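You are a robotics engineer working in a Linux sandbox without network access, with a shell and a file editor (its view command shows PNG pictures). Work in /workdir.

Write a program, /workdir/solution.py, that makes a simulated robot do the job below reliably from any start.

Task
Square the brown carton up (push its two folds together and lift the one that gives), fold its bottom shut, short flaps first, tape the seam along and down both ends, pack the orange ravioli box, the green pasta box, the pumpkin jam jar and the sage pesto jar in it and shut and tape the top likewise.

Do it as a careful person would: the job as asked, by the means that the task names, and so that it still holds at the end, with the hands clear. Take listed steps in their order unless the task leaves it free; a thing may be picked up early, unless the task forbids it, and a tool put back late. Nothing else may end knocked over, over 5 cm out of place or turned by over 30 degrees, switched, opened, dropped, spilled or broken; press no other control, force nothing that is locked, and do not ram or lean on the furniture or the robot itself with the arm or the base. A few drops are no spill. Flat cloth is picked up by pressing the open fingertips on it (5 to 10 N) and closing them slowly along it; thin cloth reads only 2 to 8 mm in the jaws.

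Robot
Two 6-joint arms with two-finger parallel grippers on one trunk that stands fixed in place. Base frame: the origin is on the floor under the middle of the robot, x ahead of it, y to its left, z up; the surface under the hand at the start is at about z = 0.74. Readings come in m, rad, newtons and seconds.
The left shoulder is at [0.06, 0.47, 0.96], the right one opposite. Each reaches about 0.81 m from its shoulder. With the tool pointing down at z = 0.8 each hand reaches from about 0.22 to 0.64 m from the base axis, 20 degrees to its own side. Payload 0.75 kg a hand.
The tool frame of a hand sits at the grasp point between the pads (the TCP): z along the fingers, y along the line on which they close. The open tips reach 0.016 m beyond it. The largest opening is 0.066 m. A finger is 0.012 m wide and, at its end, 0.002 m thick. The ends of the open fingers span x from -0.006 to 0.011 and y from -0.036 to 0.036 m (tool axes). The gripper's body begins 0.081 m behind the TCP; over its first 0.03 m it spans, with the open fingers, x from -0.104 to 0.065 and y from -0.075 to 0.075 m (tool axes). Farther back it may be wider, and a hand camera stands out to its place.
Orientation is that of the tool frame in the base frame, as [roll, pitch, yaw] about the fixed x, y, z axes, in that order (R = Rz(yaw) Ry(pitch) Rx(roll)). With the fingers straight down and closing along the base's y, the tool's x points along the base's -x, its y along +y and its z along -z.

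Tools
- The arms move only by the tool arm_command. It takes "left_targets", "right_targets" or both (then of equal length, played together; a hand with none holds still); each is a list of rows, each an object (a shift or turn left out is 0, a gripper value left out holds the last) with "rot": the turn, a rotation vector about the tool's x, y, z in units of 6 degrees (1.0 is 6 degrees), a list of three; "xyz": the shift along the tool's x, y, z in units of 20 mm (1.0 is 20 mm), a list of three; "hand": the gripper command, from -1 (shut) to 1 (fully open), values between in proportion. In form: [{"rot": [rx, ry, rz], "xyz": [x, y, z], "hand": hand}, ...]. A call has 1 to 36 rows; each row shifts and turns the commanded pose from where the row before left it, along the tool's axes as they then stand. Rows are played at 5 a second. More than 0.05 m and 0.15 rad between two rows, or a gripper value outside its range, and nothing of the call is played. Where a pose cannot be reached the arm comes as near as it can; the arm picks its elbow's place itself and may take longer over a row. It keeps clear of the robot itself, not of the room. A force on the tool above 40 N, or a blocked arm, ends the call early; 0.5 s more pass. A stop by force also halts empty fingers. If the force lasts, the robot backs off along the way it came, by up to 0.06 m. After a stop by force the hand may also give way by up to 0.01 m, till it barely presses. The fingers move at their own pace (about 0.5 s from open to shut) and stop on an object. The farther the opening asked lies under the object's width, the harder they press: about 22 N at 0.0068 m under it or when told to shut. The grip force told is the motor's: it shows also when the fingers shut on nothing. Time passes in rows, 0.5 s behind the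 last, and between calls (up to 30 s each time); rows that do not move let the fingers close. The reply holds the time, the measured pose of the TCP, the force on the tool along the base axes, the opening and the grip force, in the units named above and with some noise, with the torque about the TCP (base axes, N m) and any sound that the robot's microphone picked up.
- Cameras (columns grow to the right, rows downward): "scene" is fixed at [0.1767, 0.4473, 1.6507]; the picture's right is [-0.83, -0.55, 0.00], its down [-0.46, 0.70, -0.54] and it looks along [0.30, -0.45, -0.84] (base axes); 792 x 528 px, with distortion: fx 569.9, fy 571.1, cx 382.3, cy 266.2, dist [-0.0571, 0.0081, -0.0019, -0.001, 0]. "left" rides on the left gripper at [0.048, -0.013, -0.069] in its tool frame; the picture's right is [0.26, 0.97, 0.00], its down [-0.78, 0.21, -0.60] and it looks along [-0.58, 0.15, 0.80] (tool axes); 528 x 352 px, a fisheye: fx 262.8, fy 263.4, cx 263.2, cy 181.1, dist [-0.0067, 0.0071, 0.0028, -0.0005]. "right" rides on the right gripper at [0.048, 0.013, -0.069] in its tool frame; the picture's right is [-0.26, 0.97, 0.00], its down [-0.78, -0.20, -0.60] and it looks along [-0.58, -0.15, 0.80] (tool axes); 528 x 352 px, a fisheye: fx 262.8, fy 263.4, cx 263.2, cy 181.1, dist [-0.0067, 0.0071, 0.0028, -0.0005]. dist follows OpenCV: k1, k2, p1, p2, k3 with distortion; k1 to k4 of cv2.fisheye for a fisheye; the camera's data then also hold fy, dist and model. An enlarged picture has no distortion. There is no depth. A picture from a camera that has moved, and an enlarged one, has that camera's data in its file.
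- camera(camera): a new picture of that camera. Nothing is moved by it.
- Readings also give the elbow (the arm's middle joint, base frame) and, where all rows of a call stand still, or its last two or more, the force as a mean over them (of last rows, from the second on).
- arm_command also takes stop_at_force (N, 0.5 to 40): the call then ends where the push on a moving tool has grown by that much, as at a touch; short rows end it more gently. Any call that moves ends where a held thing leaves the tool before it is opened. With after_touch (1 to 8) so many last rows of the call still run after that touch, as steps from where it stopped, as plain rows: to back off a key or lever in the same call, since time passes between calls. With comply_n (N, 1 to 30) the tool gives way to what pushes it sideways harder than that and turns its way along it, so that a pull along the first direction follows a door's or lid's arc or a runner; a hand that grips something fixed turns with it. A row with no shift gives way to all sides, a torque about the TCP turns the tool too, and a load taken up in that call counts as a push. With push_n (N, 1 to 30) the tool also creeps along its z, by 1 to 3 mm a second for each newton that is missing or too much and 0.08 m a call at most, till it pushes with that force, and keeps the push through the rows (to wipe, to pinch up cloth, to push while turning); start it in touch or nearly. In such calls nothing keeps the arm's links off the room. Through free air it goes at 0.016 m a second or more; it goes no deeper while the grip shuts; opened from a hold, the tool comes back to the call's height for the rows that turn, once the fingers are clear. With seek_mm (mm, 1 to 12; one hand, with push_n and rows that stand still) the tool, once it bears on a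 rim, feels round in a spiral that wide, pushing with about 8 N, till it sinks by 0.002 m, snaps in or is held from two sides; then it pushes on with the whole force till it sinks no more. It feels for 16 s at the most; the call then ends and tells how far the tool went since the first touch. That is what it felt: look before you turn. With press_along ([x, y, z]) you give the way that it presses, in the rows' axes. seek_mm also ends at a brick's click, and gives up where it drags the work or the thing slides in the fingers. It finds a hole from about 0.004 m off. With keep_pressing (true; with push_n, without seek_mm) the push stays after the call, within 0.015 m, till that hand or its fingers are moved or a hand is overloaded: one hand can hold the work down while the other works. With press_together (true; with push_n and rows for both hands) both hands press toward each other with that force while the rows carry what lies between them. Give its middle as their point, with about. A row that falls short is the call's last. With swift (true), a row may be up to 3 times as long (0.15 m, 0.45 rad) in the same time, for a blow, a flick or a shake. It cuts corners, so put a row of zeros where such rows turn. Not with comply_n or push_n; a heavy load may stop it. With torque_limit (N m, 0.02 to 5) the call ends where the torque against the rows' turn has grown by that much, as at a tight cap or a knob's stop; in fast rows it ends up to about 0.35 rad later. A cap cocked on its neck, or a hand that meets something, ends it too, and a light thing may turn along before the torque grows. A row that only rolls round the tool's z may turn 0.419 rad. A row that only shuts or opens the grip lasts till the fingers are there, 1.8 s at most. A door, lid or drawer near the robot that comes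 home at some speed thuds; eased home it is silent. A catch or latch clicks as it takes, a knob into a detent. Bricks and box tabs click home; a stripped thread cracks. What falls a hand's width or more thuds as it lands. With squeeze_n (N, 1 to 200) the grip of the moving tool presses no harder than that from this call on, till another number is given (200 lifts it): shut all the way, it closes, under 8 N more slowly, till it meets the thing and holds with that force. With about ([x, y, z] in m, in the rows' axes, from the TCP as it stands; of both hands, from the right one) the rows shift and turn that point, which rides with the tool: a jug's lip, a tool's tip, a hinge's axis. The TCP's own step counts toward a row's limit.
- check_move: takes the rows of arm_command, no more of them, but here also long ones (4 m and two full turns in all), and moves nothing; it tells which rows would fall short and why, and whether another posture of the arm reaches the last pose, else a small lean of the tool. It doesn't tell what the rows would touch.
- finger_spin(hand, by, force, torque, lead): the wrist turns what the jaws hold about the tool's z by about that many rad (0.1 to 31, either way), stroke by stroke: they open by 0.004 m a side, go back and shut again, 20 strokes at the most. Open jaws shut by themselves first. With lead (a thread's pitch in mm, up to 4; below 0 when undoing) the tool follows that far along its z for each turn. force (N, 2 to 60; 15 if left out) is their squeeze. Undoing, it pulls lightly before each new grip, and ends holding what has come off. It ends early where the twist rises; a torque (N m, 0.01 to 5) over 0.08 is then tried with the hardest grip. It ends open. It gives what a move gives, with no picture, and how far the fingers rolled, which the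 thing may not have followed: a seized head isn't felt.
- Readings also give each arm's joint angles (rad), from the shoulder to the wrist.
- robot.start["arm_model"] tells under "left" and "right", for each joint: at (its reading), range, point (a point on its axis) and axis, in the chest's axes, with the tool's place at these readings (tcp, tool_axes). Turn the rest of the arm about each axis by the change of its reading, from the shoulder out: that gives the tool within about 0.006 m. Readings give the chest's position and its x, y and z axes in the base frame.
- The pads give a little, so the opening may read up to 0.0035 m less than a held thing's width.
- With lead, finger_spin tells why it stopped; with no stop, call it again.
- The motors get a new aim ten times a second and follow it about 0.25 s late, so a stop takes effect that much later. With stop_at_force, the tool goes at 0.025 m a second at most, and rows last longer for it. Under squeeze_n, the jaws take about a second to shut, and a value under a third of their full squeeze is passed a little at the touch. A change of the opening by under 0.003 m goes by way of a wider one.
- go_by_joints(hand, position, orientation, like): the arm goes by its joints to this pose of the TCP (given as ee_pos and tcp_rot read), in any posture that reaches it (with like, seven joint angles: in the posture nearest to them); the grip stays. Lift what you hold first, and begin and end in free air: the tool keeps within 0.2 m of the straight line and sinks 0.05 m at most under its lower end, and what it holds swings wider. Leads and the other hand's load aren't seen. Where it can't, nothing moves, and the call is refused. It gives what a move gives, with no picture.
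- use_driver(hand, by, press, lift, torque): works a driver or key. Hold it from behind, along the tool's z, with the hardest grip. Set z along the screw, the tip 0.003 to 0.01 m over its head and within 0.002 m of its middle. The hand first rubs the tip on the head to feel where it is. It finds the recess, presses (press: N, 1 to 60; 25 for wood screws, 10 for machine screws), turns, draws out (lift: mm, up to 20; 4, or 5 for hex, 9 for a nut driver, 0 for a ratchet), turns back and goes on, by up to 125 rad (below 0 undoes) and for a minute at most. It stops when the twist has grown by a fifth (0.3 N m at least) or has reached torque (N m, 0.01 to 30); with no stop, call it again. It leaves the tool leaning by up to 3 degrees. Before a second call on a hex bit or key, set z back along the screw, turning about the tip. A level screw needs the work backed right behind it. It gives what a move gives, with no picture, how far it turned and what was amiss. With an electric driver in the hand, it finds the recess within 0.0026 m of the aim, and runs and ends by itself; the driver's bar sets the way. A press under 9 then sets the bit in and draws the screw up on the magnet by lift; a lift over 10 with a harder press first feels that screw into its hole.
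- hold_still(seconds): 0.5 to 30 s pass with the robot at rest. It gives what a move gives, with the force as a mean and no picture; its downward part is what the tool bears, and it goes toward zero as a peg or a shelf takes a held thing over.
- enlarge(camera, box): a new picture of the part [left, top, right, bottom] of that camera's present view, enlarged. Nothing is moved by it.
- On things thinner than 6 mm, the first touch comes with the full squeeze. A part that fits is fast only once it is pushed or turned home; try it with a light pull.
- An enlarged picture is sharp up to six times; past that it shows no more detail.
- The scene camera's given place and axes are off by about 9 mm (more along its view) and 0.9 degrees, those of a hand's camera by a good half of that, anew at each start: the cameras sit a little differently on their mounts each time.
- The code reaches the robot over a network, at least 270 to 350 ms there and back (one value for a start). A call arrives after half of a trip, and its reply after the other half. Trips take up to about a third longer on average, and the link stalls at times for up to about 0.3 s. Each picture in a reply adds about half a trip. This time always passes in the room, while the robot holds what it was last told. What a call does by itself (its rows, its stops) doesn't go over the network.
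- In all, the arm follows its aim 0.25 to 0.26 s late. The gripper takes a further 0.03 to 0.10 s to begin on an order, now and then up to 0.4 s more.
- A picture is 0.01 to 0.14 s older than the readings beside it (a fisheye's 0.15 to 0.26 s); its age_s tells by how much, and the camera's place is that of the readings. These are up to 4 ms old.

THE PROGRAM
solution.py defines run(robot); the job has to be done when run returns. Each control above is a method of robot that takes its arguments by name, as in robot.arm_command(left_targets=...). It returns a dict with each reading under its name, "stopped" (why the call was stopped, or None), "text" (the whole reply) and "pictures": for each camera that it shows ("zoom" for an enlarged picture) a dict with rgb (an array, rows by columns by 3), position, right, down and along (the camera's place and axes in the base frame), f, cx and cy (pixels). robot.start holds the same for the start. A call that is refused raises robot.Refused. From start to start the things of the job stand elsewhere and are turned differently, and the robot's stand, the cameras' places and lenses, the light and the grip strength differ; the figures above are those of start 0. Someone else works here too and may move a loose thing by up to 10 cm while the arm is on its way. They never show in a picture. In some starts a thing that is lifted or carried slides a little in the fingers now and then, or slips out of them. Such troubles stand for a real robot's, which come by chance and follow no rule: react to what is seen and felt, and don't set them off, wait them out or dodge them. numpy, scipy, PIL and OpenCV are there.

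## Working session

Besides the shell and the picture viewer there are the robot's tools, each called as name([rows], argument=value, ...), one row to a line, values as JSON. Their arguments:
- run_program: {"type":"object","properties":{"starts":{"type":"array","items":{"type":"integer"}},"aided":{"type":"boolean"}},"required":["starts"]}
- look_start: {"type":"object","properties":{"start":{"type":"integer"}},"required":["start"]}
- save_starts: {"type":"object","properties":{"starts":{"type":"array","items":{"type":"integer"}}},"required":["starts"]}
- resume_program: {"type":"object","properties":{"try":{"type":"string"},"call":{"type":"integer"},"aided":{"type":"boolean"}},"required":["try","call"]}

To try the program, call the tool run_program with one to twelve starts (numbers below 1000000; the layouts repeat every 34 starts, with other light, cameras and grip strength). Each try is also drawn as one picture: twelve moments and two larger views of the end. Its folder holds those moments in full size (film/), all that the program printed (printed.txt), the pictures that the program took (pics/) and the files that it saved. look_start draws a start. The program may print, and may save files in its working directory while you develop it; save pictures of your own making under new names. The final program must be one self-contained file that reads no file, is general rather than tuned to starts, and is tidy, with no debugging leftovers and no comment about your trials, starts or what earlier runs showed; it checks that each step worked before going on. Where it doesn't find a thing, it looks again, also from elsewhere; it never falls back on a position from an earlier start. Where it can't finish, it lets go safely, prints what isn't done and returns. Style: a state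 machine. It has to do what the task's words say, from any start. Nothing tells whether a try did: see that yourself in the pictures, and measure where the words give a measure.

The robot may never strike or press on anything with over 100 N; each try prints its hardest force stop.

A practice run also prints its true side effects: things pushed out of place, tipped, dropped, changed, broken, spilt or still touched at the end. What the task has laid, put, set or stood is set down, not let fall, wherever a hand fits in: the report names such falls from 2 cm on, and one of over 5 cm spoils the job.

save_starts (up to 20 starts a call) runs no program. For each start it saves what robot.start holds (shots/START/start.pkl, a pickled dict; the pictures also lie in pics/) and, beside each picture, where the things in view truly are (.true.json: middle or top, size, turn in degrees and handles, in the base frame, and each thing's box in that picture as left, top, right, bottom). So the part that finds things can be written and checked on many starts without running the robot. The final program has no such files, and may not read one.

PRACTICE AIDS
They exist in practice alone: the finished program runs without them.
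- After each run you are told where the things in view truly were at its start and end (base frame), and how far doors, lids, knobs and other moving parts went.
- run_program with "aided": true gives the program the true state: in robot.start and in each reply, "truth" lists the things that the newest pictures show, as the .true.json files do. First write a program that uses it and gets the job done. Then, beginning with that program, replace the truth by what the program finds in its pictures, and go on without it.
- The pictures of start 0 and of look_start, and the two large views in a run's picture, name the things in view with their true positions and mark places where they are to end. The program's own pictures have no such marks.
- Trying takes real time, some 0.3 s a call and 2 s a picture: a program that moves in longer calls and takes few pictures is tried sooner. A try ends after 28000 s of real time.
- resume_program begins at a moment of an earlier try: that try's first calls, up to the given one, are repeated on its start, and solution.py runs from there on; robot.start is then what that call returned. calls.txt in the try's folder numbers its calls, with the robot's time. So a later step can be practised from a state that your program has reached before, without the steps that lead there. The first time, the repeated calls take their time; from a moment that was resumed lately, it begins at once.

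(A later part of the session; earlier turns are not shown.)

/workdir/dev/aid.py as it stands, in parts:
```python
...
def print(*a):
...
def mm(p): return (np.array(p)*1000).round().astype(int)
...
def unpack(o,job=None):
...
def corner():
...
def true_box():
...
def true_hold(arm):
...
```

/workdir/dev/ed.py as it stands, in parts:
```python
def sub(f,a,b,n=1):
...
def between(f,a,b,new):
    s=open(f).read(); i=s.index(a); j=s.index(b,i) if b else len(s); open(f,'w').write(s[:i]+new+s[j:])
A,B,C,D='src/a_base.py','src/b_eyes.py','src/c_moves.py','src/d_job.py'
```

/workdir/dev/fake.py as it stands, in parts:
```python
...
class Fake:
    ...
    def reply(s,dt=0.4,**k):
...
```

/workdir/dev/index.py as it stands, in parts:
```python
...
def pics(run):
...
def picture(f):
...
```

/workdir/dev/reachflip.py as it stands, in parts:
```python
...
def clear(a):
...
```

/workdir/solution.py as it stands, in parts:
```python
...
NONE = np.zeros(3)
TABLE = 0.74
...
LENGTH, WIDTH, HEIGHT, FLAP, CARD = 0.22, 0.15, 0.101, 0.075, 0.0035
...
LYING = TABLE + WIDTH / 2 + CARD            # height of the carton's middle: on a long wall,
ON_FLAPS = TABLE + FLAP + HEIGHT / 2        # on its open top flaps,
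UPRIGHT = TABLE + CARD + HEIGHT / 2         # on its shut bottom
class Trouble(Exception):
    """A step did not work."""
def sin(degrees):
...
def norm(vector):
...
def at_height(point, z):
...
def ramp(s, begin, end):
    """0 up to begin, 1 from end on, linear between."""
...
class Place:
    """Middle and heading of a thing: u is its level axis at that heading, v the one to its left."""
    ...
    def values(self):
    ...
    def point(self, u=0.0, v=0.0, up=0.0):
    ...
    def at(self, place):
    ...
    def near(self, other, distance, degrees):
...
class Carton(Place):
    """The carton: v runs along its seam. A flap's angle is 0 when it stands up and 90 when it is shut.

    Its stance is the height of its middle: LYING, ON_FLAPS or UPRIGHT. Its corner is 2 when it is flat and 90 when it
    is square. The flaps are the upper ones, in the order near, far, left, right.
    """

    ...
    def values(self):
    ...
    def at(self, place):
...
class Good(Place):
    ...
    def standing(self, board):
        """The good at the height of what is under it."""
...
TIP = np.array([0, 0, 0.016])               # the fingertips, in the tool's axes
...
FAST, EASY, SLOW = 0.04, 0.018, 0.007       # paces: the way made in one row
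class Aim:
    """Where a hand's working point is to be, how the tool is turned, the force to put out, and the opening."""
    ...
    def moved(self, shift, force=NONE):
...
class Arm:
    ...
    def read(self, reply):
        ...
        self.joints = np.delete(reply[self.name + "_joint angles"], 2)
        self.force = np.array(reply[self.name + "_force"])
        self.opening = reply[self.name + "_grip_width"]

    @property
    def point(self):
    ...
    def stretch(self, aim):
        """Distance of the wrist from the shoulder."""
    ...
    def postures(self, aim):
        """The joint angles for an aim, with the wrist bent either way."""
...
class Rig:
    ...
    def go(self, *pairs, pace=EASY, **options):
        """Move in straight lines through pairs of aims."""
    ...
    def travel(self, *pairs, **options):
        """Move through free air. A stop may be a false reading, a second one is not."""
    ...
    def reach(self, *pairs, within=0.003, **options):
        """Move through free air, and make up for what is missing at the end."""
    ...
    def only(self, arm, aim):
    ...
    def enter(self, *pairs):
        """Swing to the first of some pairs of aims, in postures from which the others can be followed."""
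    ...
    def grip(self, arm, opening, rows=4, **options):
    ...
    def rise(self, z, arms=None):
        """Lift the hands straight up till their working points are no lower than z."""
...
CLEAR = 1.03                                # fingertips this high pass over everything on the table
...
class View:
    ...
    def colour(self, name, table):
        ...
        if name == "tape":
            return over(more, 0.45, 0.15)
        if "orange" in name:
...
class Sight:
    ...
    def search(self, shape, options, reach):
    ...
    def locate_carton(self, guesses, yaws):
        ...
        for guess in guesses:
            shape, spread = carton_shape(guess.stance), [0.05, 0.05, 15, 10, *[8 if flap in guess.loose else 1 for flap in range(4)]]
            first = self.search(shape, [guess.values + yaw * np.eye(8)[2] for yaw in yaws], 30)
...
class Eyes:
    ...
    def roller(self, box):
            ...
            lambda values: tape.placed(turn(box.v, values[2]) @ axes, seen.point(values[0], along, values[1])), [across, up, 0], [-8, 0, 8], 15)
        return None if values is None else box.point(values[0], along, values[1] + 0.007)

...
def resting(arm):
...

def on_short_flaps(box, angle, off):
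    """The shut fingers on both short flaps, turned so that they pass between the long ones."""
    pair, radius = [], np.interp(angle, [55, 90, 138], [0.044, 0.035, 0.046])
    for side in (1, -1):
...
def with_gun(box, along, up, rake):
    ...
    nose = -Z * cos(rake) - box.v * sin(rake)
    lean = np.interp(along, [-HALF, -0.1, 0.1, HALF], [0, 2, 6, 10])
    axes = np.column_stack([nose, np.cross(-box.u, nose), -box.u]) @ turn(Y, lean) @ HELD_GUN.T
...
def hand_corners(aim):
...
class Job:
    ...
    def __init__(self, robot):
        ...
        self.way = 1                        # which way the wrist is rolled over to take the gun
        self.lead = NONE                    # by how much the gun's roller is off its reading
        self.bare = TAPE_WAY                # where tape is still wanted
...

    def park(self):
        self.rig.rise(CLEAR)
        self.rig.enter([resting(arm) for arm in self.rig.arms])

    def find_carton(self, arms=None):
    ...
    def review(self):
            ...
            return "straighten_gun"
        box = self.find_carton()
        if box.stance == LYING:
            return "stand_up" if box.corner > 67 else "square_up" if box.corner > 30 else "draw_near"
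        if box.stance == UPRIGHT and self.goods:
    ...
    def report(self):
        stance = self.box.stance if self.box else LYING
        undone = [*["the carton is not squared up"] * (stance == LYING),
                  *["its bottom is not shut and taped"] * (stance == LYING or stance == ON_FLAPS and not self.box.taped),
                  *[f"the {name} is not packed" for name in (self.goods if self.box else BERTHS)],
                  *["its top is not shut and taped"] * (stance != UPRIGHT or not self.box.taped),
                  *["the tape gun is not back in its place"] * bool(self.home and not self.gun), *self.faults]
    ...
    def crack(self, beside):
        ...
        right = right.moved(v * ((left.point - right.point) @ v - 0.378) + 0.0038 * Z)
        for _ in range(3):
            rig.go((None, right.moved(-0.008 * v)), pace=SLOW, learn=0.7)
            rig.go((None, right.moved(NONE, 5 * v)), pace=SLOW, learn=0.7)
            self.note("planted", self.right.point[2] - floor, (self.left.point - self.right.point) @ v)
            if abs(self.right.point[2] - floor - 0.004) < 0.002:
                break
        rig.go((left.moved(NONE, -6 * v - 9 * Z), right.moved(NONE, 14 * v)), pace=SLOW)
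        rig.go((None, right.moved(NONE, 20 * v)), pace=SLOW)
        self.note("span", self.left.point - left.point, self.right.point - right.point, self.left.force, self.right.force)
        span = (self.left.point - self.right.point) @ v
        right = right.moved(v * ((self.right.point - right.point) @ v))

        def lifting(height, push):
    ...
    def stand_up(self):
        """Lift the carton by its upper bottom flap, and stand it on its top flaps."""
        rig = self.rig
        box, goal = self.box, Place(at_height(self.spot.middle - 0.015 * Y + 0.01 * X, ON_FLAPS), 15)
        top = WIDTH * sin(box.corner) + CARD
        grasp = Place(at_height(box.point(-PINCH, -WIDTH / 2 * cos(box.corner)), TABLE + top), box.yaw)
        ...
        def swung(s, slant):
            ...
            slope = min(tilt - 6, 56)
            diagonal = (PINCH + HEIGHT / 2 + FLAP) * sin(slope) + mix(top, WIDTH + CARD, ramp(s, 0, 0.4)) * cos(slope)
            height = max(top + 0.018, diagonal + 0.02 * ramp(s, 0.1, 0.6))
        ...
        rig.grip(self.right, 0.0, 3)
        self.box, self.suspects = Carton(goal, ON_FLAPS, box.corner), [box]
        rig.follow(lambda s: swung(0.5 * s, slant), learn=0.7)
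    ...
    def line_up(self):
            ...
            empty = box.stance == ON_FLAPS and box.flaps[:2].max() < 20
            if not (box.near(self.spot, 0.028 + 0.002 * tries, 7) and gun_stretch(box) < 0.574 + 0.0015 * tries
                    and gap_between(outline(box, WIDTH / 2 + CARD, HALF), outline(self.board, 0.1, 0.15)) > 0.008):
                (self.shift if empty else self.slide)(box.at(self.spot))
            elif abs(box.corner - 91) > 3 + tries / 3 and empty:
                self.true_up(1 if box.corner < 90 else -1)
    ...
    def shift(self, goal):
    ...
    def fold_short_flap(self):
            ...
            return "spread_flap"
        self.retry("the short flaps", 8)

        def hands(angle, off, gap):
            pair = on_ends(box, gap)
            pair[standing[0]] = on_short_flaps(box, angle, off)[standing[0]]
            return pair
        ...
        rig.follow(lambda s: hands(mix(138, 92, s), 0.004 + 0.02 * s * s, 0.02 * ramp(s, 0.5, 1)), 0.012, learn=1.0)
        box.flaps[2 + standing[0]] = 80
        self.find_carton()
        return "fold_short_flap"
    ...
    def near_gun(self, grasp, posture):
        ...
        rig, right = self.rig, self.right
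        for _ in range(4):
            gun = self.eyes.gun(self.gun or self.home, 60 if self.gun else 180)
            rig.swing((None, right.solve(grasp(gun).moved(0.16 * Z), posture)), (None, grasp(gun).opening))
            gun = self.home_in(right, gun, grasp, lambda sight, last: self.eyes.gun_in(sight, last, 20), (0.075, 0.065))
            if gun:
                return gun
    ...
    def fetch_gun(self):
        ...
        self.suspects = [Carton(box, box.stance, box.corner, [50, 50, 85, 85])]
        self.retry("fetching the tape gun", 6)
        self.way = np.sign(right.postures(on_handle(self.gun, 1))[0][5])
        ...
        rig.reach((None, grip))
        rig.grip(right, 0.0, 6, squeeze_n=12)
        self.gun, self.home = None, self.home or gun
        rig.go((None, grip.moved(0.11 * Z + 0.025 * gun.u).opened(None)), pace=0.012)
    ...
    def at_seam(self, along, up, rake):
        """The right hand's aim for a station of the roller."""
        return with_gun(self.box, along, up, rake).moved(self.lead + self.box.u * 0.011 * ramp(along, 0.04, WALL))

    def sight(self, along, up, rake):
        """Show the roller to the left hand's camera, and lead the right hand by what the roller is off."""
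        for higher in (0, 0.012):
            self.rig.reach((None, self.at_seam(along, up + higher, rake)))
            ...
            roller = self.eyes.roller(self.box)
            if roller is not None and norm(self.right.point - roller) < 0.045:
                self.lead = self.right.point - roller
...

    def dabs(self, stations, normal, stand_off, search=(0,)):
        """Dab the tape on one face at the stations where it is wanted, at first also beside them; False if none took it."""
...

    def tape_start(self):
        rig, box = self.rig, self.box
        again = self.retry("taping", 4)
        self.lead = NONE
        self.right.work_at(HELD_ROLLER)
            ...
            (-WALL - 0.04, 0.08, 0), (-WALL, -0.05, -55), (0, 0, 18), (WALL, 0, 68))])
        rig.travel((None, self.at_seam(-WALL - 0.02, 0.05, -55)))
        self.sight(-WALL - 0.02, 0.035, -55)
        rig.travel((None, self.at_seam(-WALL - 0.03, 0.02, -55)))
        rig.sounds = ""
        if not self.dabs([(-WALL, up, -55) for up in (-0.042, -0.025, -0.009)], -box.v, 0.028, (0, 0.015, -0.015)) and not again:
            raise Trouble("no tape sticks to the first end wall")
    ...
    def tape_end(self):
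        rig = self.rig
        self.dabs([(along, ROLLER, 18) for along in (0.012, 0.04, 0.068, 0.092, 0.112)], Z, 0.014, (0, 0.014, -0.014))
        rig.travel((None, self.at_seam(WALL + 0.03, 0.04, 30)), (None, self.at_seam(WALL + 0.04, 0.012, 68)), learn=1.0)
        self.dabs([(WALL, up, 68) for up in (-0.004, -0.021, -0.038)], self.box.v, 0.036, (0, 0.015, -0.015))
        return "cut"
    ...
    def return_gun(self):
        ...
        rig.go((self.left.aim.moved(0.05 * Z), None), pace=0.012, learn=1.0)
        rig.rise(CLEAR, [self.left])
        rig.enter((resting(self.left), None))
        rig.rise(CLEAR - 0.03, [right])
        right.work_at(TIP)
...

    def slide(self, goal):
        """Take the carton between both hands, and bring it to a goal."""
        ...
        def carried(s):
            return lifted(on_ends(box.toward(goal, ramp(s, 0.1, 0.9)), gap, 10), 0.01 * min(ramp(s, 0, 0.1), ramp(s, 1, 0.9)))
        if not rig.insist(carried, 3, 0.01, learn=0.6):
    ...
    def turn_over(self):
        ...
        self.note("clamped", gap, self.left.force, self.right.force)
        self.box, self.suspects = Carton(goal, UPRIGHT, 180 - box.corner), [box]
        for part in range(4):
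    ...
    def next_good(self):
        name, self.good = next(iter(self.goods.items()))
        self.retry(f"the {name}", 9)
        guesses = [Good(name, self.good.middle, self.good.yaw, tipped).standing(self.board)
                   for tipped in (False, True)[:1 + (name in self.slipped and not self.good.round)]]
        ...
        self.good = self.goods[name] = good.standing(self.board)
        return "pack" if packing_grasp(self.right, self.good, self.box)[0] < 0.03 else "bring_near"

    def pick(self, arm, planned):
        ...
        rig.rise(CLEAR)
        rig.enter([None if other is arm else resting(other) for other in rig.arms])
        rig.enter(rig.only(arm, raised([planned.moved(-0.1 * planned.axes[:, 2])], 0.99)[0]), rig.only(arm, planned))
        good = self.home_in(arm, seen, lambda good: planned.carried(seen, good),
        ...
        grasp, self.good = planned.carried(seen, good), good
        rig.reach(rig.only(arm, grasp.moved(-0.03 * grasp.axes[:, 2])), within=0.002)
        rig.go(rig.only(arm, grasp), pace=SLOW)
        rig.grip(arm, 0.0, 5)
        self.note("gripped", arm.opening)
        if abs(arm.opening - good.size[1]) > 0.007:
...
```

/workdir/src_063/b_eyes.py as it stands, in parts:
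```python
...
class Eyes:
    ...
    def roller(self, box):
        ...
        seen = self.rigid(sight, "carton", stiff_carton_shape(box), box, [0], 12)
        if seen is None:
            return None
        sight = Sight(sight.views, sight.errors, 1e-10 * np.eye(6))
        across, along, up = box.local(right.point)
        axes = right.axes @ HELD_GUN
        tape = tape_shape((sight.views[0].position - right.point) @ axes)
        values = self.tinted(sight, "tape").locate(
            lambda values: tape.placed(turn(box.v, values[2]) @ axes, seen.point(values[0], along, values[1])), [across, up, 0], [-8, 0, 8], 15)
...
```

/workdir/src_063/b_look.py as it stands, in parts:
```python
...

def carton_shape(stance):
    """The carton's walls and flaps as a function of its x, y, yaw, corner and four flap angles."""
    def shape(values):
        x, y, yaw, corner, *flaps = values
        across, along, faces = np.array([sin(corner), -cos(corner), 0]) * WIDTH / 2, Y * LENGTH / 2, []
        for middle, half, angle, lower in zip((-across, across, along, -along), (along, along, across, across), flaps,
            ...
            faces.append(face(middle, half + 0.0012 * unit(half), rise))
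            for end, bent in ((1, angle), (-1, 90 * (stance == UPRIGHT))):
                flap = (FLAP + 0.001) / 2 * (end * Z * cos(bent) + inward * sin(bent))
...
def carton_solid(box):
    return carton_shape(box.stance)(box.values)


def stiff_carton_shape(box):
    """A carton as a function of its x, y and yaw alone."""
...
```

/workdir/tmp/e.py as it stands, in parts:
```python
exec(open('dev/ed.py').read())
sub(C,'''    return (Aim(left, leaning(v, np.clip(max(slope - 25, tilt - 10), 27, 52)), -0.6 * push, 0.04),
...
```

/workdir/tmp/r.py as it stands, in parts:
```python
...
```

```bash
cd /workdir && python3 dev/log.py 063_start40 1026 1029 left | cut -c1-100; python3 - <<'E'
import pickle,numpy as np,glob
np.set_printoptions(precision=2,suppress=True,linewidth=200)
L={e[0]:e for e in pickle.load(open('runs/063_start40/log.pkl','rb'))['log']}
for n in range(1025,1030):
    r=L[n][3]
    if 'left_force' in r: print(n,L[n][1],np.delete(r['left_joint angles'],2),L[n][4]['left'][2])
# saturated sags everywhere
for d in sorted(glob.glob('runs/063*')):
    P=pickle.load(open(d+'/log.pkl','rb')); S=P['snap']; out=[]; was={'left':0,'right':0}
    for n,c,k,r,A in P['log']:
        for h in was:
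            m=np.abs(A[h][2]).max()
            if m>0.085 and was[h]<0.05: out.append(f"{n}{h[0]}:{[s[1] for s in S if s[0]<n][-1][:8]}:j{np.abs(A[h][2]).argmax()}")
            was[h]=m
    print(d[-2:],' '.join(out)[:330])
E
./o 063_start60 "== return_gun.*\[5" 16 120 2>/dev/null | tail -3; tail -32 runs/063_start60/out.txt | tr -s ' ' | cut -c1-110; cat dev/index.py | head -30
```

```text
1026 | [ 272 421 1042] e[ 2 1 -8] F[ 9 -2 3] s371 
1027 | [377 -25 892] e[ 107 -445 -158] F[-7 8 3] s419 
1028 | [336 -59 871] e[-43 -30 -29] F[-5 6 1] s433 
1029 | [380 -82 824] e[ -4 -1 -15] F[-6 8 4] s468 
1026 arm_command [ 0.13 -0.45  2.02  0.1   1.6   0.13] [ 0.    0.08 -0.04  0.    0.04  0.  ]
1027 go_by_joints [ 0.79  0.54  1.81 -1.18 -0.65  2.38] [ 0.1   0.06 -0.05 -0.09  0.05  0.1 ]
1028 arm_command [ 0.89  0.59  1.75 -1.28 -0.61  2.48] [ 0.1   0.06 -0.05 -0.09  0.05  0.1 ]
1029 arm_command [ 0.87  0.81  1.58 -1.09 -0.64  2.32] [ 0.    0.01 -0.02 -0.02 -0.01  0.02]
35 162l:fold_sho:j1
40 609l:return_g:j0 865l:return_g:j3 995l:return_g:j0
44 
45 1151r:return_g:j4
49 
51 460r:return_g:j5 682r:return_g:j5 847r:return_g:j5 1013r:return_g:j5
53 
55 73r:review:j2
57 
58 
60 
64 
--- runs/063_start60
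== review > straighten_gun [617] 1176s 1599r
 [619] gun_in NONE
 [621] gun_in NONE
 [623] gun_in NONE
 [625] gun_in [ 293 -510] -138 err [-31 28 -31] -161 t90
 [627] gun_in [ 325 -548] 13 err [ 1 -10 -31] -10 t90
 [630] gun_in NONE
 [633] gun_in NONE
 [635] gun_in NONE
 [637] gun_in NONE
 [639] gun_in NONE
 [641] gun_in NONE
 [643] gun_in NONE
straighten_gun: the tape gun is not to be seen
== straighten_gun > recover [643] 1207s 1640r
== recover > review [648] 1216s 1647r
== review > straighten_gun [648] 1216s 1647r
 [650] gun_in NONE
 [652] gun_in NONE
 [654] gun_in NONE
 [656] gun_in NONE
 [658] gun_in NONE
 [660] gun_in NONE
straighten_gun: the tape gun is not to be seen
== straighten_gun > recover [660] 1229s 1664r
== recover > review [665] 1238s 1671r
== review > straighten_gun [665] 1238s 1671r
straighten_gun: no success with laying the tape gun back
== straighten_gun > recover [665] 1238s 1671r
== recover > report [670] 1247s 1677r
Not done: the orange ravioli box is not packed; the green pasta box is not packed; the pumpkin jam jar is not 
== report > None [670] 1247s 1677r
# index of pictures with truth: pics(run) -> list of dict(call,cam,file,state,truth,reply)
import glob,pickle,json,numpy as np
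from PIL import Image
def pics(run):
    L=pickle.load(open(run+'/log.pkl','rb')); log=L['log']; snap=L['snap']
    es=[e for e in log if e[1] in('camera','enlarge')]
    fs=sorted((f for f in glob.glob(run+'/pics/*.png') if not f.split('/')[-1].startswith('000')),key=lambda f:int(f.split('/')[-1].split('_')[0]))
    out=[]; byn={e[0]:e for e in log}
    for e,f in zip(es[::-1],fs[::-1]):
        st=[s for s in snap if s[0]<e[0]][-1]; n=e[0]
        while n in byn and 'left_ee_pos' not in byn[n][3]: n-=1
        out.append(dict(run=run,call=e[0],cam=e[2]['camera'],file=f,state=st[1],memory=st[2],truth={t['name']:t for t in e[3].get('truth',[])},reply=byn[n][3] if n in byn else None))
    return out[::-1]
def picture(f):
    d=json.load(open(f[:-4]+'.json')); d['rgb']=np.array(Image.open(f).convert('RGB')); return d
```

```bash
cd /workdir && grep -n "over\|nose\|laid\|gun_in\|== return_gun\|== cut\|thud" runs/063_start60/out.txt | sed -n '/^2[0-9][0-9]/,$p' | head -14 | tr -s ' ' | cut -c1-110; python3 - <<'E'
import pickle,numpy as np
P=pickle.load(open('/workdir/runs/063_start60/log.pkl','rb'))
for n,c,k,r,A in P['log']:
    if 598<=n<=617 and 'right_force' in r: print(n,(np.array(r['right_ee_pos'])*1000).round().astype(int),r['right_grip_width'],np.round(r['right_force']),(r['stopped'] or '')[:70],[l for l in r['text'].split('\n') if l.startswith('heard')])
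E
python3 dev/pics.py 063_start60 3 400 - 617 619 627
```

```text
218:== cut > return_gun [582] 1112s 1532r
219:[586] over e [-14 2 26] [ 3 -7 27]
221:[591] nose e [-15 2 25] [ 1 -1 8]
222:[592] laid e [-15 2 25] [ 4 -2 8]
223: [597] gun_in NONE
224:== return_gun > review [597] 1146s 1566r
226: [600] gun_in NONE
227: [602] gun_in NONE
228: [604] gun_in [ 325 -546] 13 err [ 1 -8 -31] -10 t90
229: [606] gun_in NONE
230: [608] gun_in NONE
231: [610] gun_in NONE
232: [612] gun_in NONE
234:== straighten_gun > recover [612] 1166s 1591r
598 [ 366 -615 1034] 0.0498 [-0. -0. -5.]  []
599 [ 296 -523 1068] 0.0657 [ 7. -3.  5.]  []
601 [ 307 -522 1061] 0.0657 [-0. -1.  4.]  []
603 [ 299 -455 1069] 0.0657 [-3. -2. -6.]  []
605 [ 270 -508 1081] 0.0657 [-6.  1. -6.]  []
607 [ 294 -590 1056] 0.0657 [2. 0. 4.]  []
609 [ 355 -523 1047] 0.0657 [-6.  1. -3.]  []
611 [ 281 -531 1081] 0.0657 [ 2.  1. -5.]  []
613 [ 278 -532 1083] 0.0 [-1.  1. -4.]  []
614 [ 278 -532 1083] 0.0 [-0. -0. -4.]  []
615 [ 278 -532 1085] 0.0299 [ 1.  0. -5.]  []
616 [ 280 -534 1122] 0.0299 [-5.  1. -7.]  []
617 [ 271 -421 1067] 0.066 [8. 1. 4.]  []
```

View /workdir/tmp/a.png

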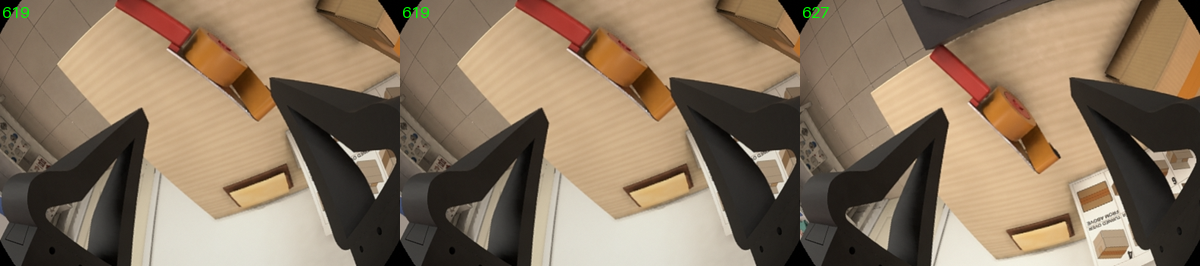

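```bash
cd /workdir && python3 - <<'E'
import pickle,numpy as np,glob,re
P=pickle.load(open('/workdir/runs/063_start60/log.pkl','rb'))
for n,c,k,r,A in P['log']:
    if 580<=n<=597 and 'right_force' in r: print(n,(np.array(r['right_ee_pos'])*1000).round().astype(int),r['right_grip_width'],np.round(r['right_force']),np.round(r['right_tcp_rot'],2),(r['stopped'] or '')[:70],[l for l in r['text'].split('\n') if l.startswith('heard')])
for d in sorted(glob.glob('runs/063*')):
    L={e[0]:e for e in pickle.load(open(d+'/log.pkl','rb'))['log']}; s=''; T=open(d+'/out.txt').read()
    for m in re.finditer(r'\[(\d+)\] laid.*\n(?: +!.*\n)* +\[\d+\] gun_in (.*)',T):
        n=int(m[1]); r=L[n][3]; s+=f" w{r['right_grip_width']*1000:.0f},z{r['right_ee_pos'][2]*1000:.0f},F{r['right_force'][2]:.0f}{'N' if 'NONE' in m[2] else ''}"
    print(d[-2:],s,T.count('> straighten_gun'))
E
```

```text
580 [ 263  -70 1154] 0.0217 [ -1. -10. -10.] [-2.71  0.79 -2.12]  []
581 [ 134   85 1018] 0.0217 [  4. -17.  -5.] [-1.85  0.26 -1.57]  []
582 [ 193   -8 1232] 0.0217 [-1.  2. -8.] [-2.54  0.86 -1.94]  ['heard: snap']
583 [ 193   -7 1233] 0.0217 [-2.  3. -7.] [-2.55  0.87 -1.95]  []
584 [ 193   -7 1234] 0.0217 [-1.  3. -5.] [-2.55  0.87 -1.95]  []
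585 [ 193   -8 1236] 0.0217 [-1.  5. -5.] [-2.56  0.87 -1.95]  []
586 [ 368 -620 1124] 0.0217 [10. -6.  0.] [ 3.08 -0.06  0.52]  []
587 [ 414 -589  942] 0.0 [0. 0. 2.] [ 3.13 -0.01  0.48] stopped in row 10 (right hand): the held thing left the tool; the comm []
588 [ 412 -588  933] 0.0 [1. 0. 6.] [-3.13  0.01  0.48]  []
589 [ 410 -590  933] 0.0 [ 4. -0.  1.] [-3.13  0.01  0.48]  []
590 [ 410 -590  932] 0.0 [ 5. -0. -2.] [-3.13  0.01  0.48]  []
591 [ 389 -603  876] 0.0 [2. 0. 5.] [ 3.13 -0.01  0.48]  []
592 [ 370 -616  776] 0.0 [ 3. -0.  4.] [ 3.13 -0.01  0.48]  []
593 [ 370 -616  775] 0.0498 [0. 1. 2.] [ 3.13 -0.01  0.48]  []
594 [ 368 -616  845] 0.0498 [ 1.  0. -6.] [ 3.13 -0.01  0.48]  []
595 [ 370 -616  846] 0.0498 [-0.  0. -2.] [ 3.12 -0.01  0.49]  []
596 [ 368 -616  844] 0.0498 [ 3. -2.  3.] [ 3.13 -0.01  0.48]  []
35  0
40  w22,z778,F2 w22,z775,F2 w22,z779,F2 w22,z776,F4 0
44  w22,z777,F2 w22,z777,F2 0
45  w22,z774,F3 w22,z773,F3 w22,z783,F36 w22,z774,F4 w22,z775,F2 3
49  w22,z781,F3 0
51  w22,z774,F4 w22,z774,F3 w22,z773,F3 w22,z775,F3 0
53  w22,z772,F4 w22,z774,F5 w22,z776,F3 0
55  w21,z774,F7 w22,z774,F4 w19,z774,F4 w22,z769,F5 2
57  w22,z769,F3 w22,z770,F3 0
58  w22,z774,F3 w22,z776,F4 2
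60  w22,z784,F26 w22,z772,F3 w0,z776,F4N 5
64  w22,z774,F3 w22,z773,F4 w22,z770,F4 w22,z771,F3 w22,z771,F4 0
```

```bash
cd /workdir && cat > dev/rollers.py <<'E'
import sys,glob,pickle,numpy as np,builtins
sys.path.insert(0,'/workdir/dev'); import index
exec(''.join(open(f'/workdir/src/{f}.py').read() for f in('a_base','b_look','b_eyes','c_moves','d_job'))+open('/workdir/dev/aid.py').read().split('_call=Rig.call')[0]); print=builtins.print
class FR:
    def __init__(s): s.arms=s.left,s.right=Arm('left'),Arm('right')
    def call(s,c,camera): return {'pictures':{camera:s.pic}}
_shows=Sight.shows; WHY=[]
def shows(self,shape):
    v=self.views[0]; f,l=v.support(shape); t=v.tint[v.cover(shape)&v.free]; r=_shows(self,shape); WHY.append(f"{'+-'[not r]}{l:.0f}/{f/max(l,1):.2f}/{t.mean() if t.size else 0:.2f}"); return r
Sight.shows=shows
for a in sys.argv[1:]:
  for d in sorted(glob.glob(f'/workdir/runs/{a}*')):
    L=pickle.load(open(d+'/log.pkl','rb')); P={p['call']:p for p in index.pics(d)}; ups=[n for n,st,_ in L['snap'] if st=='tape_start']
    for n,name,args,own_ in L['looks']:
        if name!='roller' or not any(0<n-u<14 for u in ups): continue
        p=P[n+1]; rig=FR(); rig.pic=index.picture(p['file'])
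        for k in('position','right','down','along'): rig.pic[k]=np.array(rig.pic[k])
        for arm in rig.arms: arm.read(p['reply'])
        rig.right.work=HELD_ROLLER; e=Eyes(rig); vars(e).update(unpack(own_)); box=unpack(args)[0]
        if box.local(rig.right.point)[1]>-0.125: continue
        WHY.clear(); r=e.roller(box)
        print(d[-2:],n+1,'T'*box.taped,None if r is None else mm(box.local(r)-Z*0.054),*WHY)
E
python3 dev/rollers.py 063 2>&1 | tr -s ' ' | paste - - | cut -c1-170
```

```text
40 261 [ -7 -146 27] +1378/0.93/0.19 +250/0.75/-0.12	40 663 T [ 7 -145 -59] +1433/0.83/0.66 +216/0.48/0.71
40 666 T [ -5 -147 35] +1435/0.83/0.65 +237/0.72/-0.20	40 788 T [ 17 -145 -58] +1495/0.69/0.47 +252/0.54/0.69
40 790 T [ 4 -145 40] +1492/0.70/0.49 +241/0.81/-0.24	40 911 T [ 9 -144 -56] +1435/0.84/0.59 +254/0.61/0.70
40 913 T [ 14 -146 -64] +1470/0.75/0.51 +258/0.52/0.64	44 197 [ -8 -146 17] +1486/0.85/0.98 +201/0.71/-0.06
44 581 T None +1478/0.81/0.95 -203/0.32/0.83	44 584 T [ -1 -146 32] +1470/0.82/0.95 +227/0.66/-0.13
45 193 [ 9 -146 26] +1375/0.90/-0.18 +243/0.74/-0.16	45 434 T [ -3 -146 32] +1411/0.80/0.40 +220/0.83/-0.07
45 935 [ 61 -144 31] +1400/0.65/0.82 +324/0.56/0.35	45 939 [ 60 -148 54] +1399/0.64/0.80 +325/0.57/0.33
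45 1223 [ 5 -143 26] +1456/0.68/0.80 +222/0.80/-0.06	45 1446 T [ -11 -144 27] +1424/0.68/0.85 +212/0.79/0.24
49 208 [ -20 -146 31] +1652/0.61/0.15 +232/0.68/-0.06	49 211 [ -11 -146 39] +1658/0.80/0.11 +234/0.68/-0.00
51 240 [ 3 -144 28] +1529/0.81/0.94 +154/0.73/-0.18	51 510 T None +1466/0.58/0.89 -201/0.15/0.81
51 513 T None +1426/0.56/0.89 -116/0.36/0.44	51 732 T None +1446/0.67/0.90 -111/0.34/0.80
51 736 T [ -1 -146 51] +1441/0.65/0.90 +139/0.67/-0.25	51 900 T None +1458/0.65/0.90 -122/0.35/0.97
51 904 T None +1450/0.67/0.89 -96/0.49/0.22	51 1482 [ -1 -144 23] +1448/0.88/0.92 +152/0.75/-0.28
53 275 None -1454/0.58/-0.23	53 277 None -1454/0.55/-0.23
53 586 [ -17 -145 46] +1420/0.69/-0.33 +214/0.62/-0.06	53 916 [ -13 -145 28] +1426/0.70/-0.14 +206/0.75/-0.04
53 1496 T [ -3 -144 -3] +1501/0.75/0.62 +200/0.71/0.05	55 202 None -1801/0.33/0.63
55 206 None -1853/0.24/0.59	55 495 None +1738/0.57/0.71 -272/0.60/-0.09
55 499 [ 20 -144 33] +1736/0.57/0.70 +291/0.66/-0.12	55 889 [ 2 -142 21] +1551/0.71/0.82 +247/0.63/0.02
55 1461 T [ 15 -146 24] +1563/0.61/0.84 +263/0.72/-0.00	55 1464 T [ 14 -147 38] +1519/0.68/0.84 +252/0.69/-0.14
57 194 [ -6 -145 40] +1491/0.87/0.98 +269/0.74/-0.18	57 686 [ -6 -146 53] +1468/0.88/0.97 +274/0.77/-0.17
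58 395 None +1580/0.81/0.99 -122/0.59/-0.20	58 399 None +1616/0.63/0.97 -138/0.60/-0.14
58 1015 [ 0 -145 43] +1683/0.75/0.98 +236/0.70/-0.09	60 260 [ -19 -145 36] +1551/0.70/0.90 +229/0.84/-0.09
60 457 T [ -17 -147 35] +1473/0.67/0.67 +225/0.85/-0.04	60 537 T [ -7 -148 36] +1486/0.70/0.69 +225/0.78/-0.13
64 223 [ -9 -146 25] +1471/0.86/0.14 +227/0.79/0.00	64 424 T None +1476/0.76/0.54 -203/0.36/0.70
64 428 T [ -2 -146 43] +1475/0.78/0.54 +222/0.85/-0.15	64 539 T None +1468/0.70/0.49 -200/0.38/0.64
64 541 T [ -6 -146 40] +1471/0.70/0.51 +225/0.83/-0.13	64 919 [ 4 -145 32] +1494/0.89/0.90 +228/0.67/-0.19
64 1112 T None +1502/0.74/0.92 -203/0.41/0.54	64 1114 T [ -8 -144 44] +1504/0.74/0.91 +225/0.81/-0.16
```

```bash
cd /workdir && cp -r src src_064 && cat dev/ed.py && python3 - <<'E'
exec(open('dev/ed.py').read())
E_='src/b_eyes.py'
sub(E_,'''        if seen is None:
            return None
        sight = Sight(sight.views, sight.errors, 1e-10 * np.eye(6))
        across, along, up = box.local(right.point)
''','''        sight, seen = Sight(sight.views, sight.errors if seen else sight.expected, 1e-10 * np.eye(6)), seen or box
        across, along, up = box.local(right.point)
''')
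sub(E_,'''values = self.tinted(sight, "tape").locate(''','''values = self.tinted(sight, "tape", *[carton_solid(seen)] * bool(along < -HALF)).locate(''')
s=open('dev/rollers.py').read()
s=s.replace("if name!='roller' or not any(0<n-u<14 for u in ups): continue","if name!='roller': continue").replace("        if box.local(rig.right.point)[1]>-0.125: continue\n","        first=box.local(rig.right.point)[1]<-0.125\n        if not first and (box.taped or n%2): continue\n")
s=s[:s.index("        WHY.clear()")]+'''        TRUTH.clear(); TRUTH.update(p['truth']); out=[]
        for TH in THS:
            WHY.clear(); r=e.roller(box)
            if r is None or 'red tape gun' not in TRUTH: out.append(None); continue
            out.append(mm(box.local(r)-(true_box() or box).local(rig.right.tcp+rig.right.axes@true_hold(rig.right).roller))[[0,2]])
        RES.append((first,out))
        if any(o is None or np.abs(o).max()>14 for o in out): print(d[-2:],n+1,'F'*int(first),WHY[0][0],*out)
for f in(True,False):
    for k,t in enumerate(THS):
        o=[r[k] for a,r in RES if a==f]; g=np.array([x for x in o if x is not None]); print(f,t,len(g),'/',len(o),np.median(g,axis=0),np.percentile(np.abs(g-np.median(g,axis=0)),85,axis=0))
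'''
s=s.replace("class FR:","""THS=(0.45,0.33); RES=[]
exec('def true_box():'+open('/workdir/dev/aid.py').read().split('def true_box():')[1].split('def status')[0]); exec('def corner():'+open('/workdir/dev/aid.py').read().split('def corner():')[1].split('def true_box')[0]); exec('class Hold:'+open('/workdir/dev/aid.py').read().split('class Hold:')[1].split('Job.note=')[0])
_c=View.colour
View.colour=lambda v,name,table: over(v.warm+0.1*v.light-table,TH,0.15) if name=='tape' else _c(v,name,table)
class FR:""")
open('dev/rollers.py','w').write(s)
E
timeout 250 python3 dev/rollers.py 063 2>&1 | tr -s ' ' | paste - - - | cut -c1-170
```

```text
def sub(f,a,b,n=1):
    s=open(f).read(); assert s.count(a)>=1,(f,a); open(f,'w').write(s.replace(a,b,n))
def between(f,a,b,new):
    s=open(f).read(); i=s.index(a); j=s.index(b,i) if b else len(s); open(f,'w').write(s[:i]+new+s[j:])
A,B,C,D='src/a_base.py','src/b_eyes.py','src/c_moves.py','src/d_job.py'
45 935 F + [-21 -2] [-21 -1]	45 939 F + [-21 -2] [-21 -2]	51 513 F + None [-16 3]
51 732 F + [ 0 19] [ 0 19]	51 1482 F + [-1 20] [2 1]	53 275 F - [-5 40] [-5 41]
53 277 F - [-4 35] [-4 35]	53 791 - [-20 15] [-20 15]	53 827 - [-17 23] [-17 23]
53 831 - [-16 16] [-16 16]	53 916 F + [-2 1] [-7 32]	53 1117 + [-15 5] [-15 5]
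55 202 F - [31 8] [31 8]	55 206 F - [ 19 -25] [ 27 -17]	55 495 F + [ 33 -14] [ 32 -13]
55 499 F + [ 33 -14] [ 33 -11]	55 1461 F + [19 -3] [19 -3]	55 1464 F + [19 0] [19 0]
58 395 F + None [ 7 -12]	58 399 F + None [ 1 -5]	58 565 + [-6 20] [-2 6]
60 260 F + [-15 4] [-15 4]	True 0.45 51 / 54 [-2. 2.] [16. 12.]	True 0.33 54 / 54 [-1.5 2. ] [14.75 12.05]
False 0.45 24 / 24 [-4. 3.5] [10.1 11.05]	False 0.33 24 / 24 [-4. 3.5] [10.1 10.05]	
```

```bash
cd /workdir && python3 - <<'E'
exec(open('dev/ed.py').read()); L_='src/b_look.py'
sub(B,'over(more, 0.45, 0.15)','over(more, 0.34, 0.15)')
sub(B,"return None if values is None else box.point(values[0], along, values[1] + 0.007)","return None if values is None or values[1] < HEIGHT / 2 else box.point(values[0], along, values[1] + 0.007)")
# a carton that lies on its side with its bottom taped
sub(L_,'def carton_shape(stance):','def carton_shape(box):')
sub(L_,'''    def shape(values):
        x, y, yaw, corner, *flaps = values
''','''    stance, shut = box.stance, box.stance == UPRIGHT or box.stance == LYING and box.taped

    def shape(values):
        x, y, yaw, corner, *flaps = values
''')
sub(L_,'90 * (stance == UPRIGHT)','90 * shut')
sub(L_,'carton_shape(box.stance)','carton_shape(box)',9)
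sub(B,'carton_shape(guess.stance)','carton_shape(guess)')
sub(A,"is square. The flaps are the upper ones, in the order near, far, left, right.","is square. The flaps are the upper ones, in the order near, far, left, right; taped tells of these too or, when\n    it is lying, of those that point away from the robot.")
sub(D,'''        """Lift the carton by its upper bottom flap, and stand it on its top flaps."""
        rig = self.rig
        box, goal = self.box, Place(at_height(self.spot.middle - 0.015 * Y + 0.01 * X, ON_FLAPS), 15)
''','''        """Lift the lying carton by its upper near flap, and stand it on its far end."""
        rig, box = self.rig, self.box
        goal = (Carton(choose_packing_place(self.home, self.board, self.edge), UPRIGHT, box.corner) if box.taped
                else Carton(Place(self.spot.middle - 0.015 * Y + 0.01 * X, 15), ON_FLAPS, box.corner))
''')
sub(D,"diagonal = (PINCH + HEIGHT / 2 + FLAP) * sin(slope)","diagonal = (end.middle[2] - TABLE) * sin(slope)")
sub(D,"self.box, self.suspects = Carton(goal, ON_FLAPS, box.corner), [box]","self.box, self.suspects = goal, [box]")
sub(D,"self.box, self.suspects = Carton(goal, UPRIGHT, 180 - box.corner), [box]","self.box = Carton(goal, UPRIGHT, 180 - box.corner)\n        self.suspects = [box, Carton(goal, LYING, self.box.corner, taped=True)]")
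sub(D,'''[*["the carton is not squared up"] * (stance == LYING),
                  *["its bottom is not shut and taped"] * (stance == LYING or stance == ON_FLAPS and not self.box.taped),''','''[*["the carton is not squared up"] * (stance == LYING and not taped),
                  *["its bottom is not shut and taped"] * (stance != UPRIGHT and not taped),''')
sub(D,"(stance != UPRIGHT or not self.box.taped)","(stance != UPRIGHT or not taped)")
sub(D,"        stance = self.box.stance if self.box else LYING\n","        stance, taped = (self.box.stance, self.box.taped) if self.box else (LYING, False)\n")
# resting
sub(D,'''    def park(self):
        self.rig.rise(CLEAR)
        self.rig.enter([resting(arm) for arm in self.rig.arms])
''','''    def park(self, *arms):
        """Bring some hands, or both, to rest. What they lag there says nothing of other postures."""
        arms = arms or self.rig.arms
        self.rig.rise(CLEAR, arms)
        self.rig.enter([resting(arm) if arm in arms else None for arm in self.rig.arms])
        for arm in arms:
            arm.sag = np.zeros(6)
''')
sub(D,'''        rig.rise(CLEAR, [self.left])
        rig.enter((resting(self.left), None))
''','''        self.park(self.left)
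''')
sub(D,"        rig.enter([None if other is arm else resting(other) for other in rig.arms])\n","        self.park(self.left if arm is self.right else self.right)\n")
# lining up
sub(D,'''box.near(self.spot, 0.028 + 0.002 * tries, 7) and gun_stretch(box) < 0.574 + 0.0015 * tries
''','''box.near(self.spot, 0.028 + 0.004 * tries, 7 + 0.6 * tries) and gun_stretch(box) < 0.574 + 0.003 * tries
''')
sub(D,"                (self.shift if empty else self.slide)(box.at(self.spot))\n","""                if empty:
                    self.shift(box.at(self.spot))
                else:
                    self.slide(box.at(self.spot), min(22, 11 + 4 * tries + 5 * (box.stance == UPRIGHT)))
""")
sub(D,"def slide(self, goal):","def slide(self, goal, force=11):")
sub(D,"gap, 10), 0.01 * min(","gap, force), 0.01 * min(")
# short flaps
sub(D,'''        self.retry("the short flaps", 8)
''','''        higher = 0.011 * (self.retry(f"short flap {standing[0]}", 5) % 2)
''')
sub(D,"on_short_flaps(box, angle, off)[standing[0]]","on_short_flaps(box, angle, off, higher)[standing[0]]")
sub(D,'''        self.find_carton()
        return "fold_short_flap"
''','''        self.suspects = [Carton(box, box.stance, corner, upright) for corner in (70, 110)] * (box.stance == ON_FLAPS)
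        seen = self.find_carton()
        return "fold_short_flap" if seen.near(self.spot, 0.055, 15) and abs(seen.corner - box.corner) < 8 else "line_up"
''')
sub(D,"        box.flaps[2 + standing[0]] = 80\n","        upright, box.flaps[2 + standing[0]] = box.flaps.copy(), 80\n")
sub(C,"def on_short_flaps(box, angle, off):","def on_short_flaps(box, angle, off, higher):")
sub(C,"[0.044, 0.035, 0.046])","[0.044 + higher, 0.035 + higher / 2, 0.046])")
# gun
sub(D,'''        rig.grip(right, 0.0, 6, squeeze_n=12)
''','''        for _ in range(4):
            rig.grip(right, 0.0, 6, squeeze_n=12)
            if right.squeeze > 6:
                break
''')
sub(A,'''        self.opening = reply[self.name + "_grip_width"]
''','''        self.opening, self.squeeze = reply[self.name + "_grip_width"], reply[self.name + "_grasp_force"]
''')
sub(C,"[0, 2, 6, 10]","[0, 2, 6, 12]")
sub(D,"self.box.u * 0.011 * ramp(along, 0.04, WALL))","self.box.u * np.interp(along, [0.04, HALF, WALL], [0, 0.009, 0.017]))")
sub(D,"for higher in (0, 0.012):","for higher in (0, 0.014):")
sub(D,"norm(self.right.point - roller) < 0.045","norm(self.right.point - roller) < 0.075")
sub(D,'''        rig.travel((None, self.at_seam(-WALL - 0.02, 0.05, -55)))
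        self.sight(-WALL - 0.02, 0.035, -55)
''','''        self.sight(-WALL - 0.02, 0.055, -55)
        if norm(self.lead) > 0.018:
            self.sight(-WALL - 0.02, 0.045, -55)
        if abs(self.lead @ box.u) > 0.042:
            raise Trouble("the tape gun hangs askew")
''')
sub(D,'''        again = self.retry("taping", 4)
        self.lead = NONE''','''        self.lead = NONE''')
sub(D,'''        rig.sounds = ""
''','''        again, rig.sounds = self.retry("taping", 4), ""
''')
sub(D,'self.retry("fetching the tape gun", 6)','self.retry("fetching the tape gun", 7)')
between(D,"    def dabs(","    def tape_start",'''    def dabs(self, stations, normal, stand_off, search=(0,), sure=1, limit=-0.033):
        """Dab the tape on one face where it is wanted, also beside the stations till some dabs have taken; whether any did."""
        rig, first, count, clear = self.rig, stand_off - 0.004, 0, 0.024 if normal @ Z == 0 else -1
        for station in stations:
            way = np.copysign(min(abs(station[0]), HALF) - min(0, station[1]), station[0])
            if np.abs(np.subtract(self.bare, way)).min() > 0.025:
                continue
            self.check_gun()
            for aside in search[:None if count < sure else 1]:
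                aim = self.at_seam(*station).moved(aside * self.box.u)
                rig.reach((None, aim.moved(normal * stand_off)), within=0.004)
                off = self.dab(aim, normal, first, limit)
                self.note(str([round(x * 1000) if abs(x) < 1 else round(x) for x in station]) + f" {int(off is not None)}{'SNAP' * rig.sounds.count('snap')}", off or 0, aside)
                if off is None:
                    limit = min(limit, max(limit - 0.007, -0.033))
                else:
                    count, first, limit, stand_off = count + 1, off + 0.009, off - 0.021, max(clear, off + 0.022)
                rig.go((None, aim.moved(normal * stand_off)), pace=0.01, learn=1.0)
                if off is not None:
                    self.lead = self.lead + aside * self.box.u
                    break
        return count > 0 or self.box.taped

''')
sub(D,"(0.012, 0.04, 0.068, 0.092, 0.112)], Z, 0.014, (0, 0.014, -0.014))","(0.012, 0.04, 0.068, 0.092, 0.112)], Z, 0.014, (0, 0.014, -0.014), 3)")
sub(D,"for up in (-0.004, -0.021, -0.038)], self.box.v, 0.036, (0, 0.015, -0.015))","for up in (-0.012, -0.029, -0.045)], self.box.v, 0.032, (0, 0.018, -0.016), 2, -0.012)")
# a finger that lands on a good
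sub(A,'''        self.force = np.array(reply[self.name + "_force"])
''','''        self.force, self.torque = np.array(reply[self.name + "_force"]), np.array(reply[self.name + "_ft_torque"])
''')
between(D,"        rig.reach(rig.only(arm, grasp.moved(-0.03 * grasp.axes[:, 2])), within=0.002)\n","        rig.grip(arm, 0.0, 5)\n",'''        for _ in range(3):
            rig.reach(rig.only(arm, grasp.moved(-0.03 * grasp.axes[:, 2])), within=0.002)
            rig.go(rig.only(arm, grasp), pace=SLOW)
            twist = arm.torque @ arm.axes[:, 0]
            if (grasp.point - arm.point) @ arm.axes[:, 2] < 0.012 or abs(twist) < 0.4:
                break
            self.note("landed", twist)
            rig.go(rig.only(arm, grasp.moved(-0.034 * grasp.axes[:, 2])), pace=SLOW)
            grasp = grasp.moved(-0.007 * np.sign(twist) * grasp.axes[:, 1])     # toward the finger that came down on it
        else:
            return None
''')
sub(D,'''        self.retry(f"the {name}", 9)
''','''        again = self.retry(f"the {name}", 9)
''')
sub(D,'self.box)[0] < 0.03 else "bring_near"','self.box)[0] < 0.03 + 0.015 * max(0, again - 2) else "bring_near"')
E
cat > dev/final.py <<'E'
#!/usr/bin/env python3
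import re,py_compile
s=''.join(open(f'/workdir/src/{f}.py').read() for f in('a_base','b_look','b_eyes','c_moves','d_job'))
s=''.join(l for l in s.splitlines(True) if not re.match(r'\s*(self\.note\(|self\.dbg =)',l))
open('/workdir/solution.py','w').write(s); py_compile.compile('/workdir/solution.py',doraise=True); print(len(s.splitlines()),'lines')
E
echo "REAL=3700" > tmp/r.py; ./mk tmp/r.py && timeout 200 python3 dev/fake.py 16 4 2>&1 | tail -12 | cut -c1-200
python3 - <<'E'
exec(''.join(open(f'/workdir/src/{f}.py').read() for f in('a_base','b_look','b_eyes','c_moves','d_job')))
arm=Arm('right'); arm.work=HELD_ROLLER
for st in(ON_FLAPS,UPRIGHT):
  for x,y,yaw in((.355,-.15,43),(.345,-.165,54),(.395,-.17,38)):
    b=Carton(Place([x,y,0],yaw),st); o=[round(gun_stretch(b),3)]+[round(arm.stretch(with_gun(b,-WALL-.02,u,-55)),3) for u in(.035,.055,.09)]
    for up in(-.038,-.045):
        a=with_gun(b,WALL+.03,up,68); c=hand_corners(Aim(a.point-a.axes@(HELD_ROLLER-TIP),a.axes)); o.append(c[c[:,2].argmin()].round(3))
    print(*o)
E
```

```text
FAKE 16 left flip 1217 [ 0.84  0.5   1.86 -1.07 -0.63  2.3 ]
FAKE 16 left flip 1227 [ 0.23 -0.48  2.01 -0.    1.61  0.23]
FAKE 16 done 3449 s 2234 calls == report > None [2245] 3449s 19r
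FAKE 4 left flip 1213 [ 0.84  0.5   1.86 -1.07 -0.63  2.3 ]
FAKE 4 left flip 1223 [ 0.23 -0.48  2.01 -0.    1.61  0.23]
FAKE 4 done 3451 s 2230 calls == report > None [2241] 3451s 17r
0.533 0.537 0.544 0.556 [0.021 0.046 0.929] [0.021 0.046 0.922]
0.591 0.595 0.601 0.612 [-0.02  -0.036  0.929] [-0.02  -0.036  0.922]
0.544 0.548 0.554 0.566 [0.08  0.055 0.929] [0.08  0.055 0.922]
0.518 0.521 0.524 0.533 [0.021 0.046 0.857] [0.021 0.046 0.85 ]
0.578 0.58 0.583 0.591 [-0.02  -0.036  0.857] [-0.02  -0.036  0.85 ]
0.529 0.531 0.535 0.543 [0.08  0.055 0.857] [0.08  0.055 0.85 ]
```

```bash
cd /workdir && python3 - <<'E'
exec(open('dev/ed.py').read())
sub(D,"(-0.012, -0.029, -0.045)","(-0.011, -0.027, -0.043)")
sub(D,'''        return "fold_short_flap" if seen.near(self.spot, 0.055, 15) and abs(seen.corner - box.corner) < 8 else "line_up"
''','''        in_line = seen.near(self.spot, 0.055, 15) and abs(seen.corner - box.corner) < 8 and gun_stretch(seen) < 0.582
        return "fold_short_flap" if in_line else "line_up"
''')
E
./mk tmp/r.py && timeout 100 python3 dev/fake.py 16 2>&1 | tail -1; f=$(ls -t out.txt tmp/out.txt 2>/dev/null | head -1); grep -c CRASH $f; grep "^==" $f | awk '{printf "%s ",$2}' | cut -c1-900; grep -v "^==\|^\[\|^ " $f | sort | uniq -c; ./mk tmp/r.py
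```

```text
FAKE 16 done 3449 s 2234 calls == report > None [2245] 3449s 17r
0
survey draw_near square_up review stand_up review line_up fold_short_flap fold_short_flap fold_short_flap fold_far_flap fold_near_flap hold_flaps fetch_gun tape_start hold_beside tape_end cut return_gun review line_up hold_seam fetch_gun tape_start hold_beside tape_end cut return_gun review turn_over review spread_flap review next_good bring_near next_good pack review next_good bring_near next_good pack review next_good bring_near next_good pack review next_good bring_near next_good pack review line_up fold_short_flap fold_short_flap fold_short_flap fold_far_flap fold_near_flap hold_flaps fetch_gun tape_start hold_beside tape_end cut return_gun review finish report survey draw_near square_up review stand_up review line_up fold_short_flap fold_short_flap fold_short_flap fold_far_flap fold_near_flap hold_flaps fetch_gun tape_start hold_beside tape_end cut return_gun review line_up hold_sea
      9 Done.
      2 Not done: the carton is not squared up; its bottom is not shut and taped; the orange ravioli box is not packed; the green pasta box is not packed; the pumpkin jam jar is not packed; the sage pesto jar is not packed; its top is not shut and taped
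      2 square_up: no success with squaring up
```

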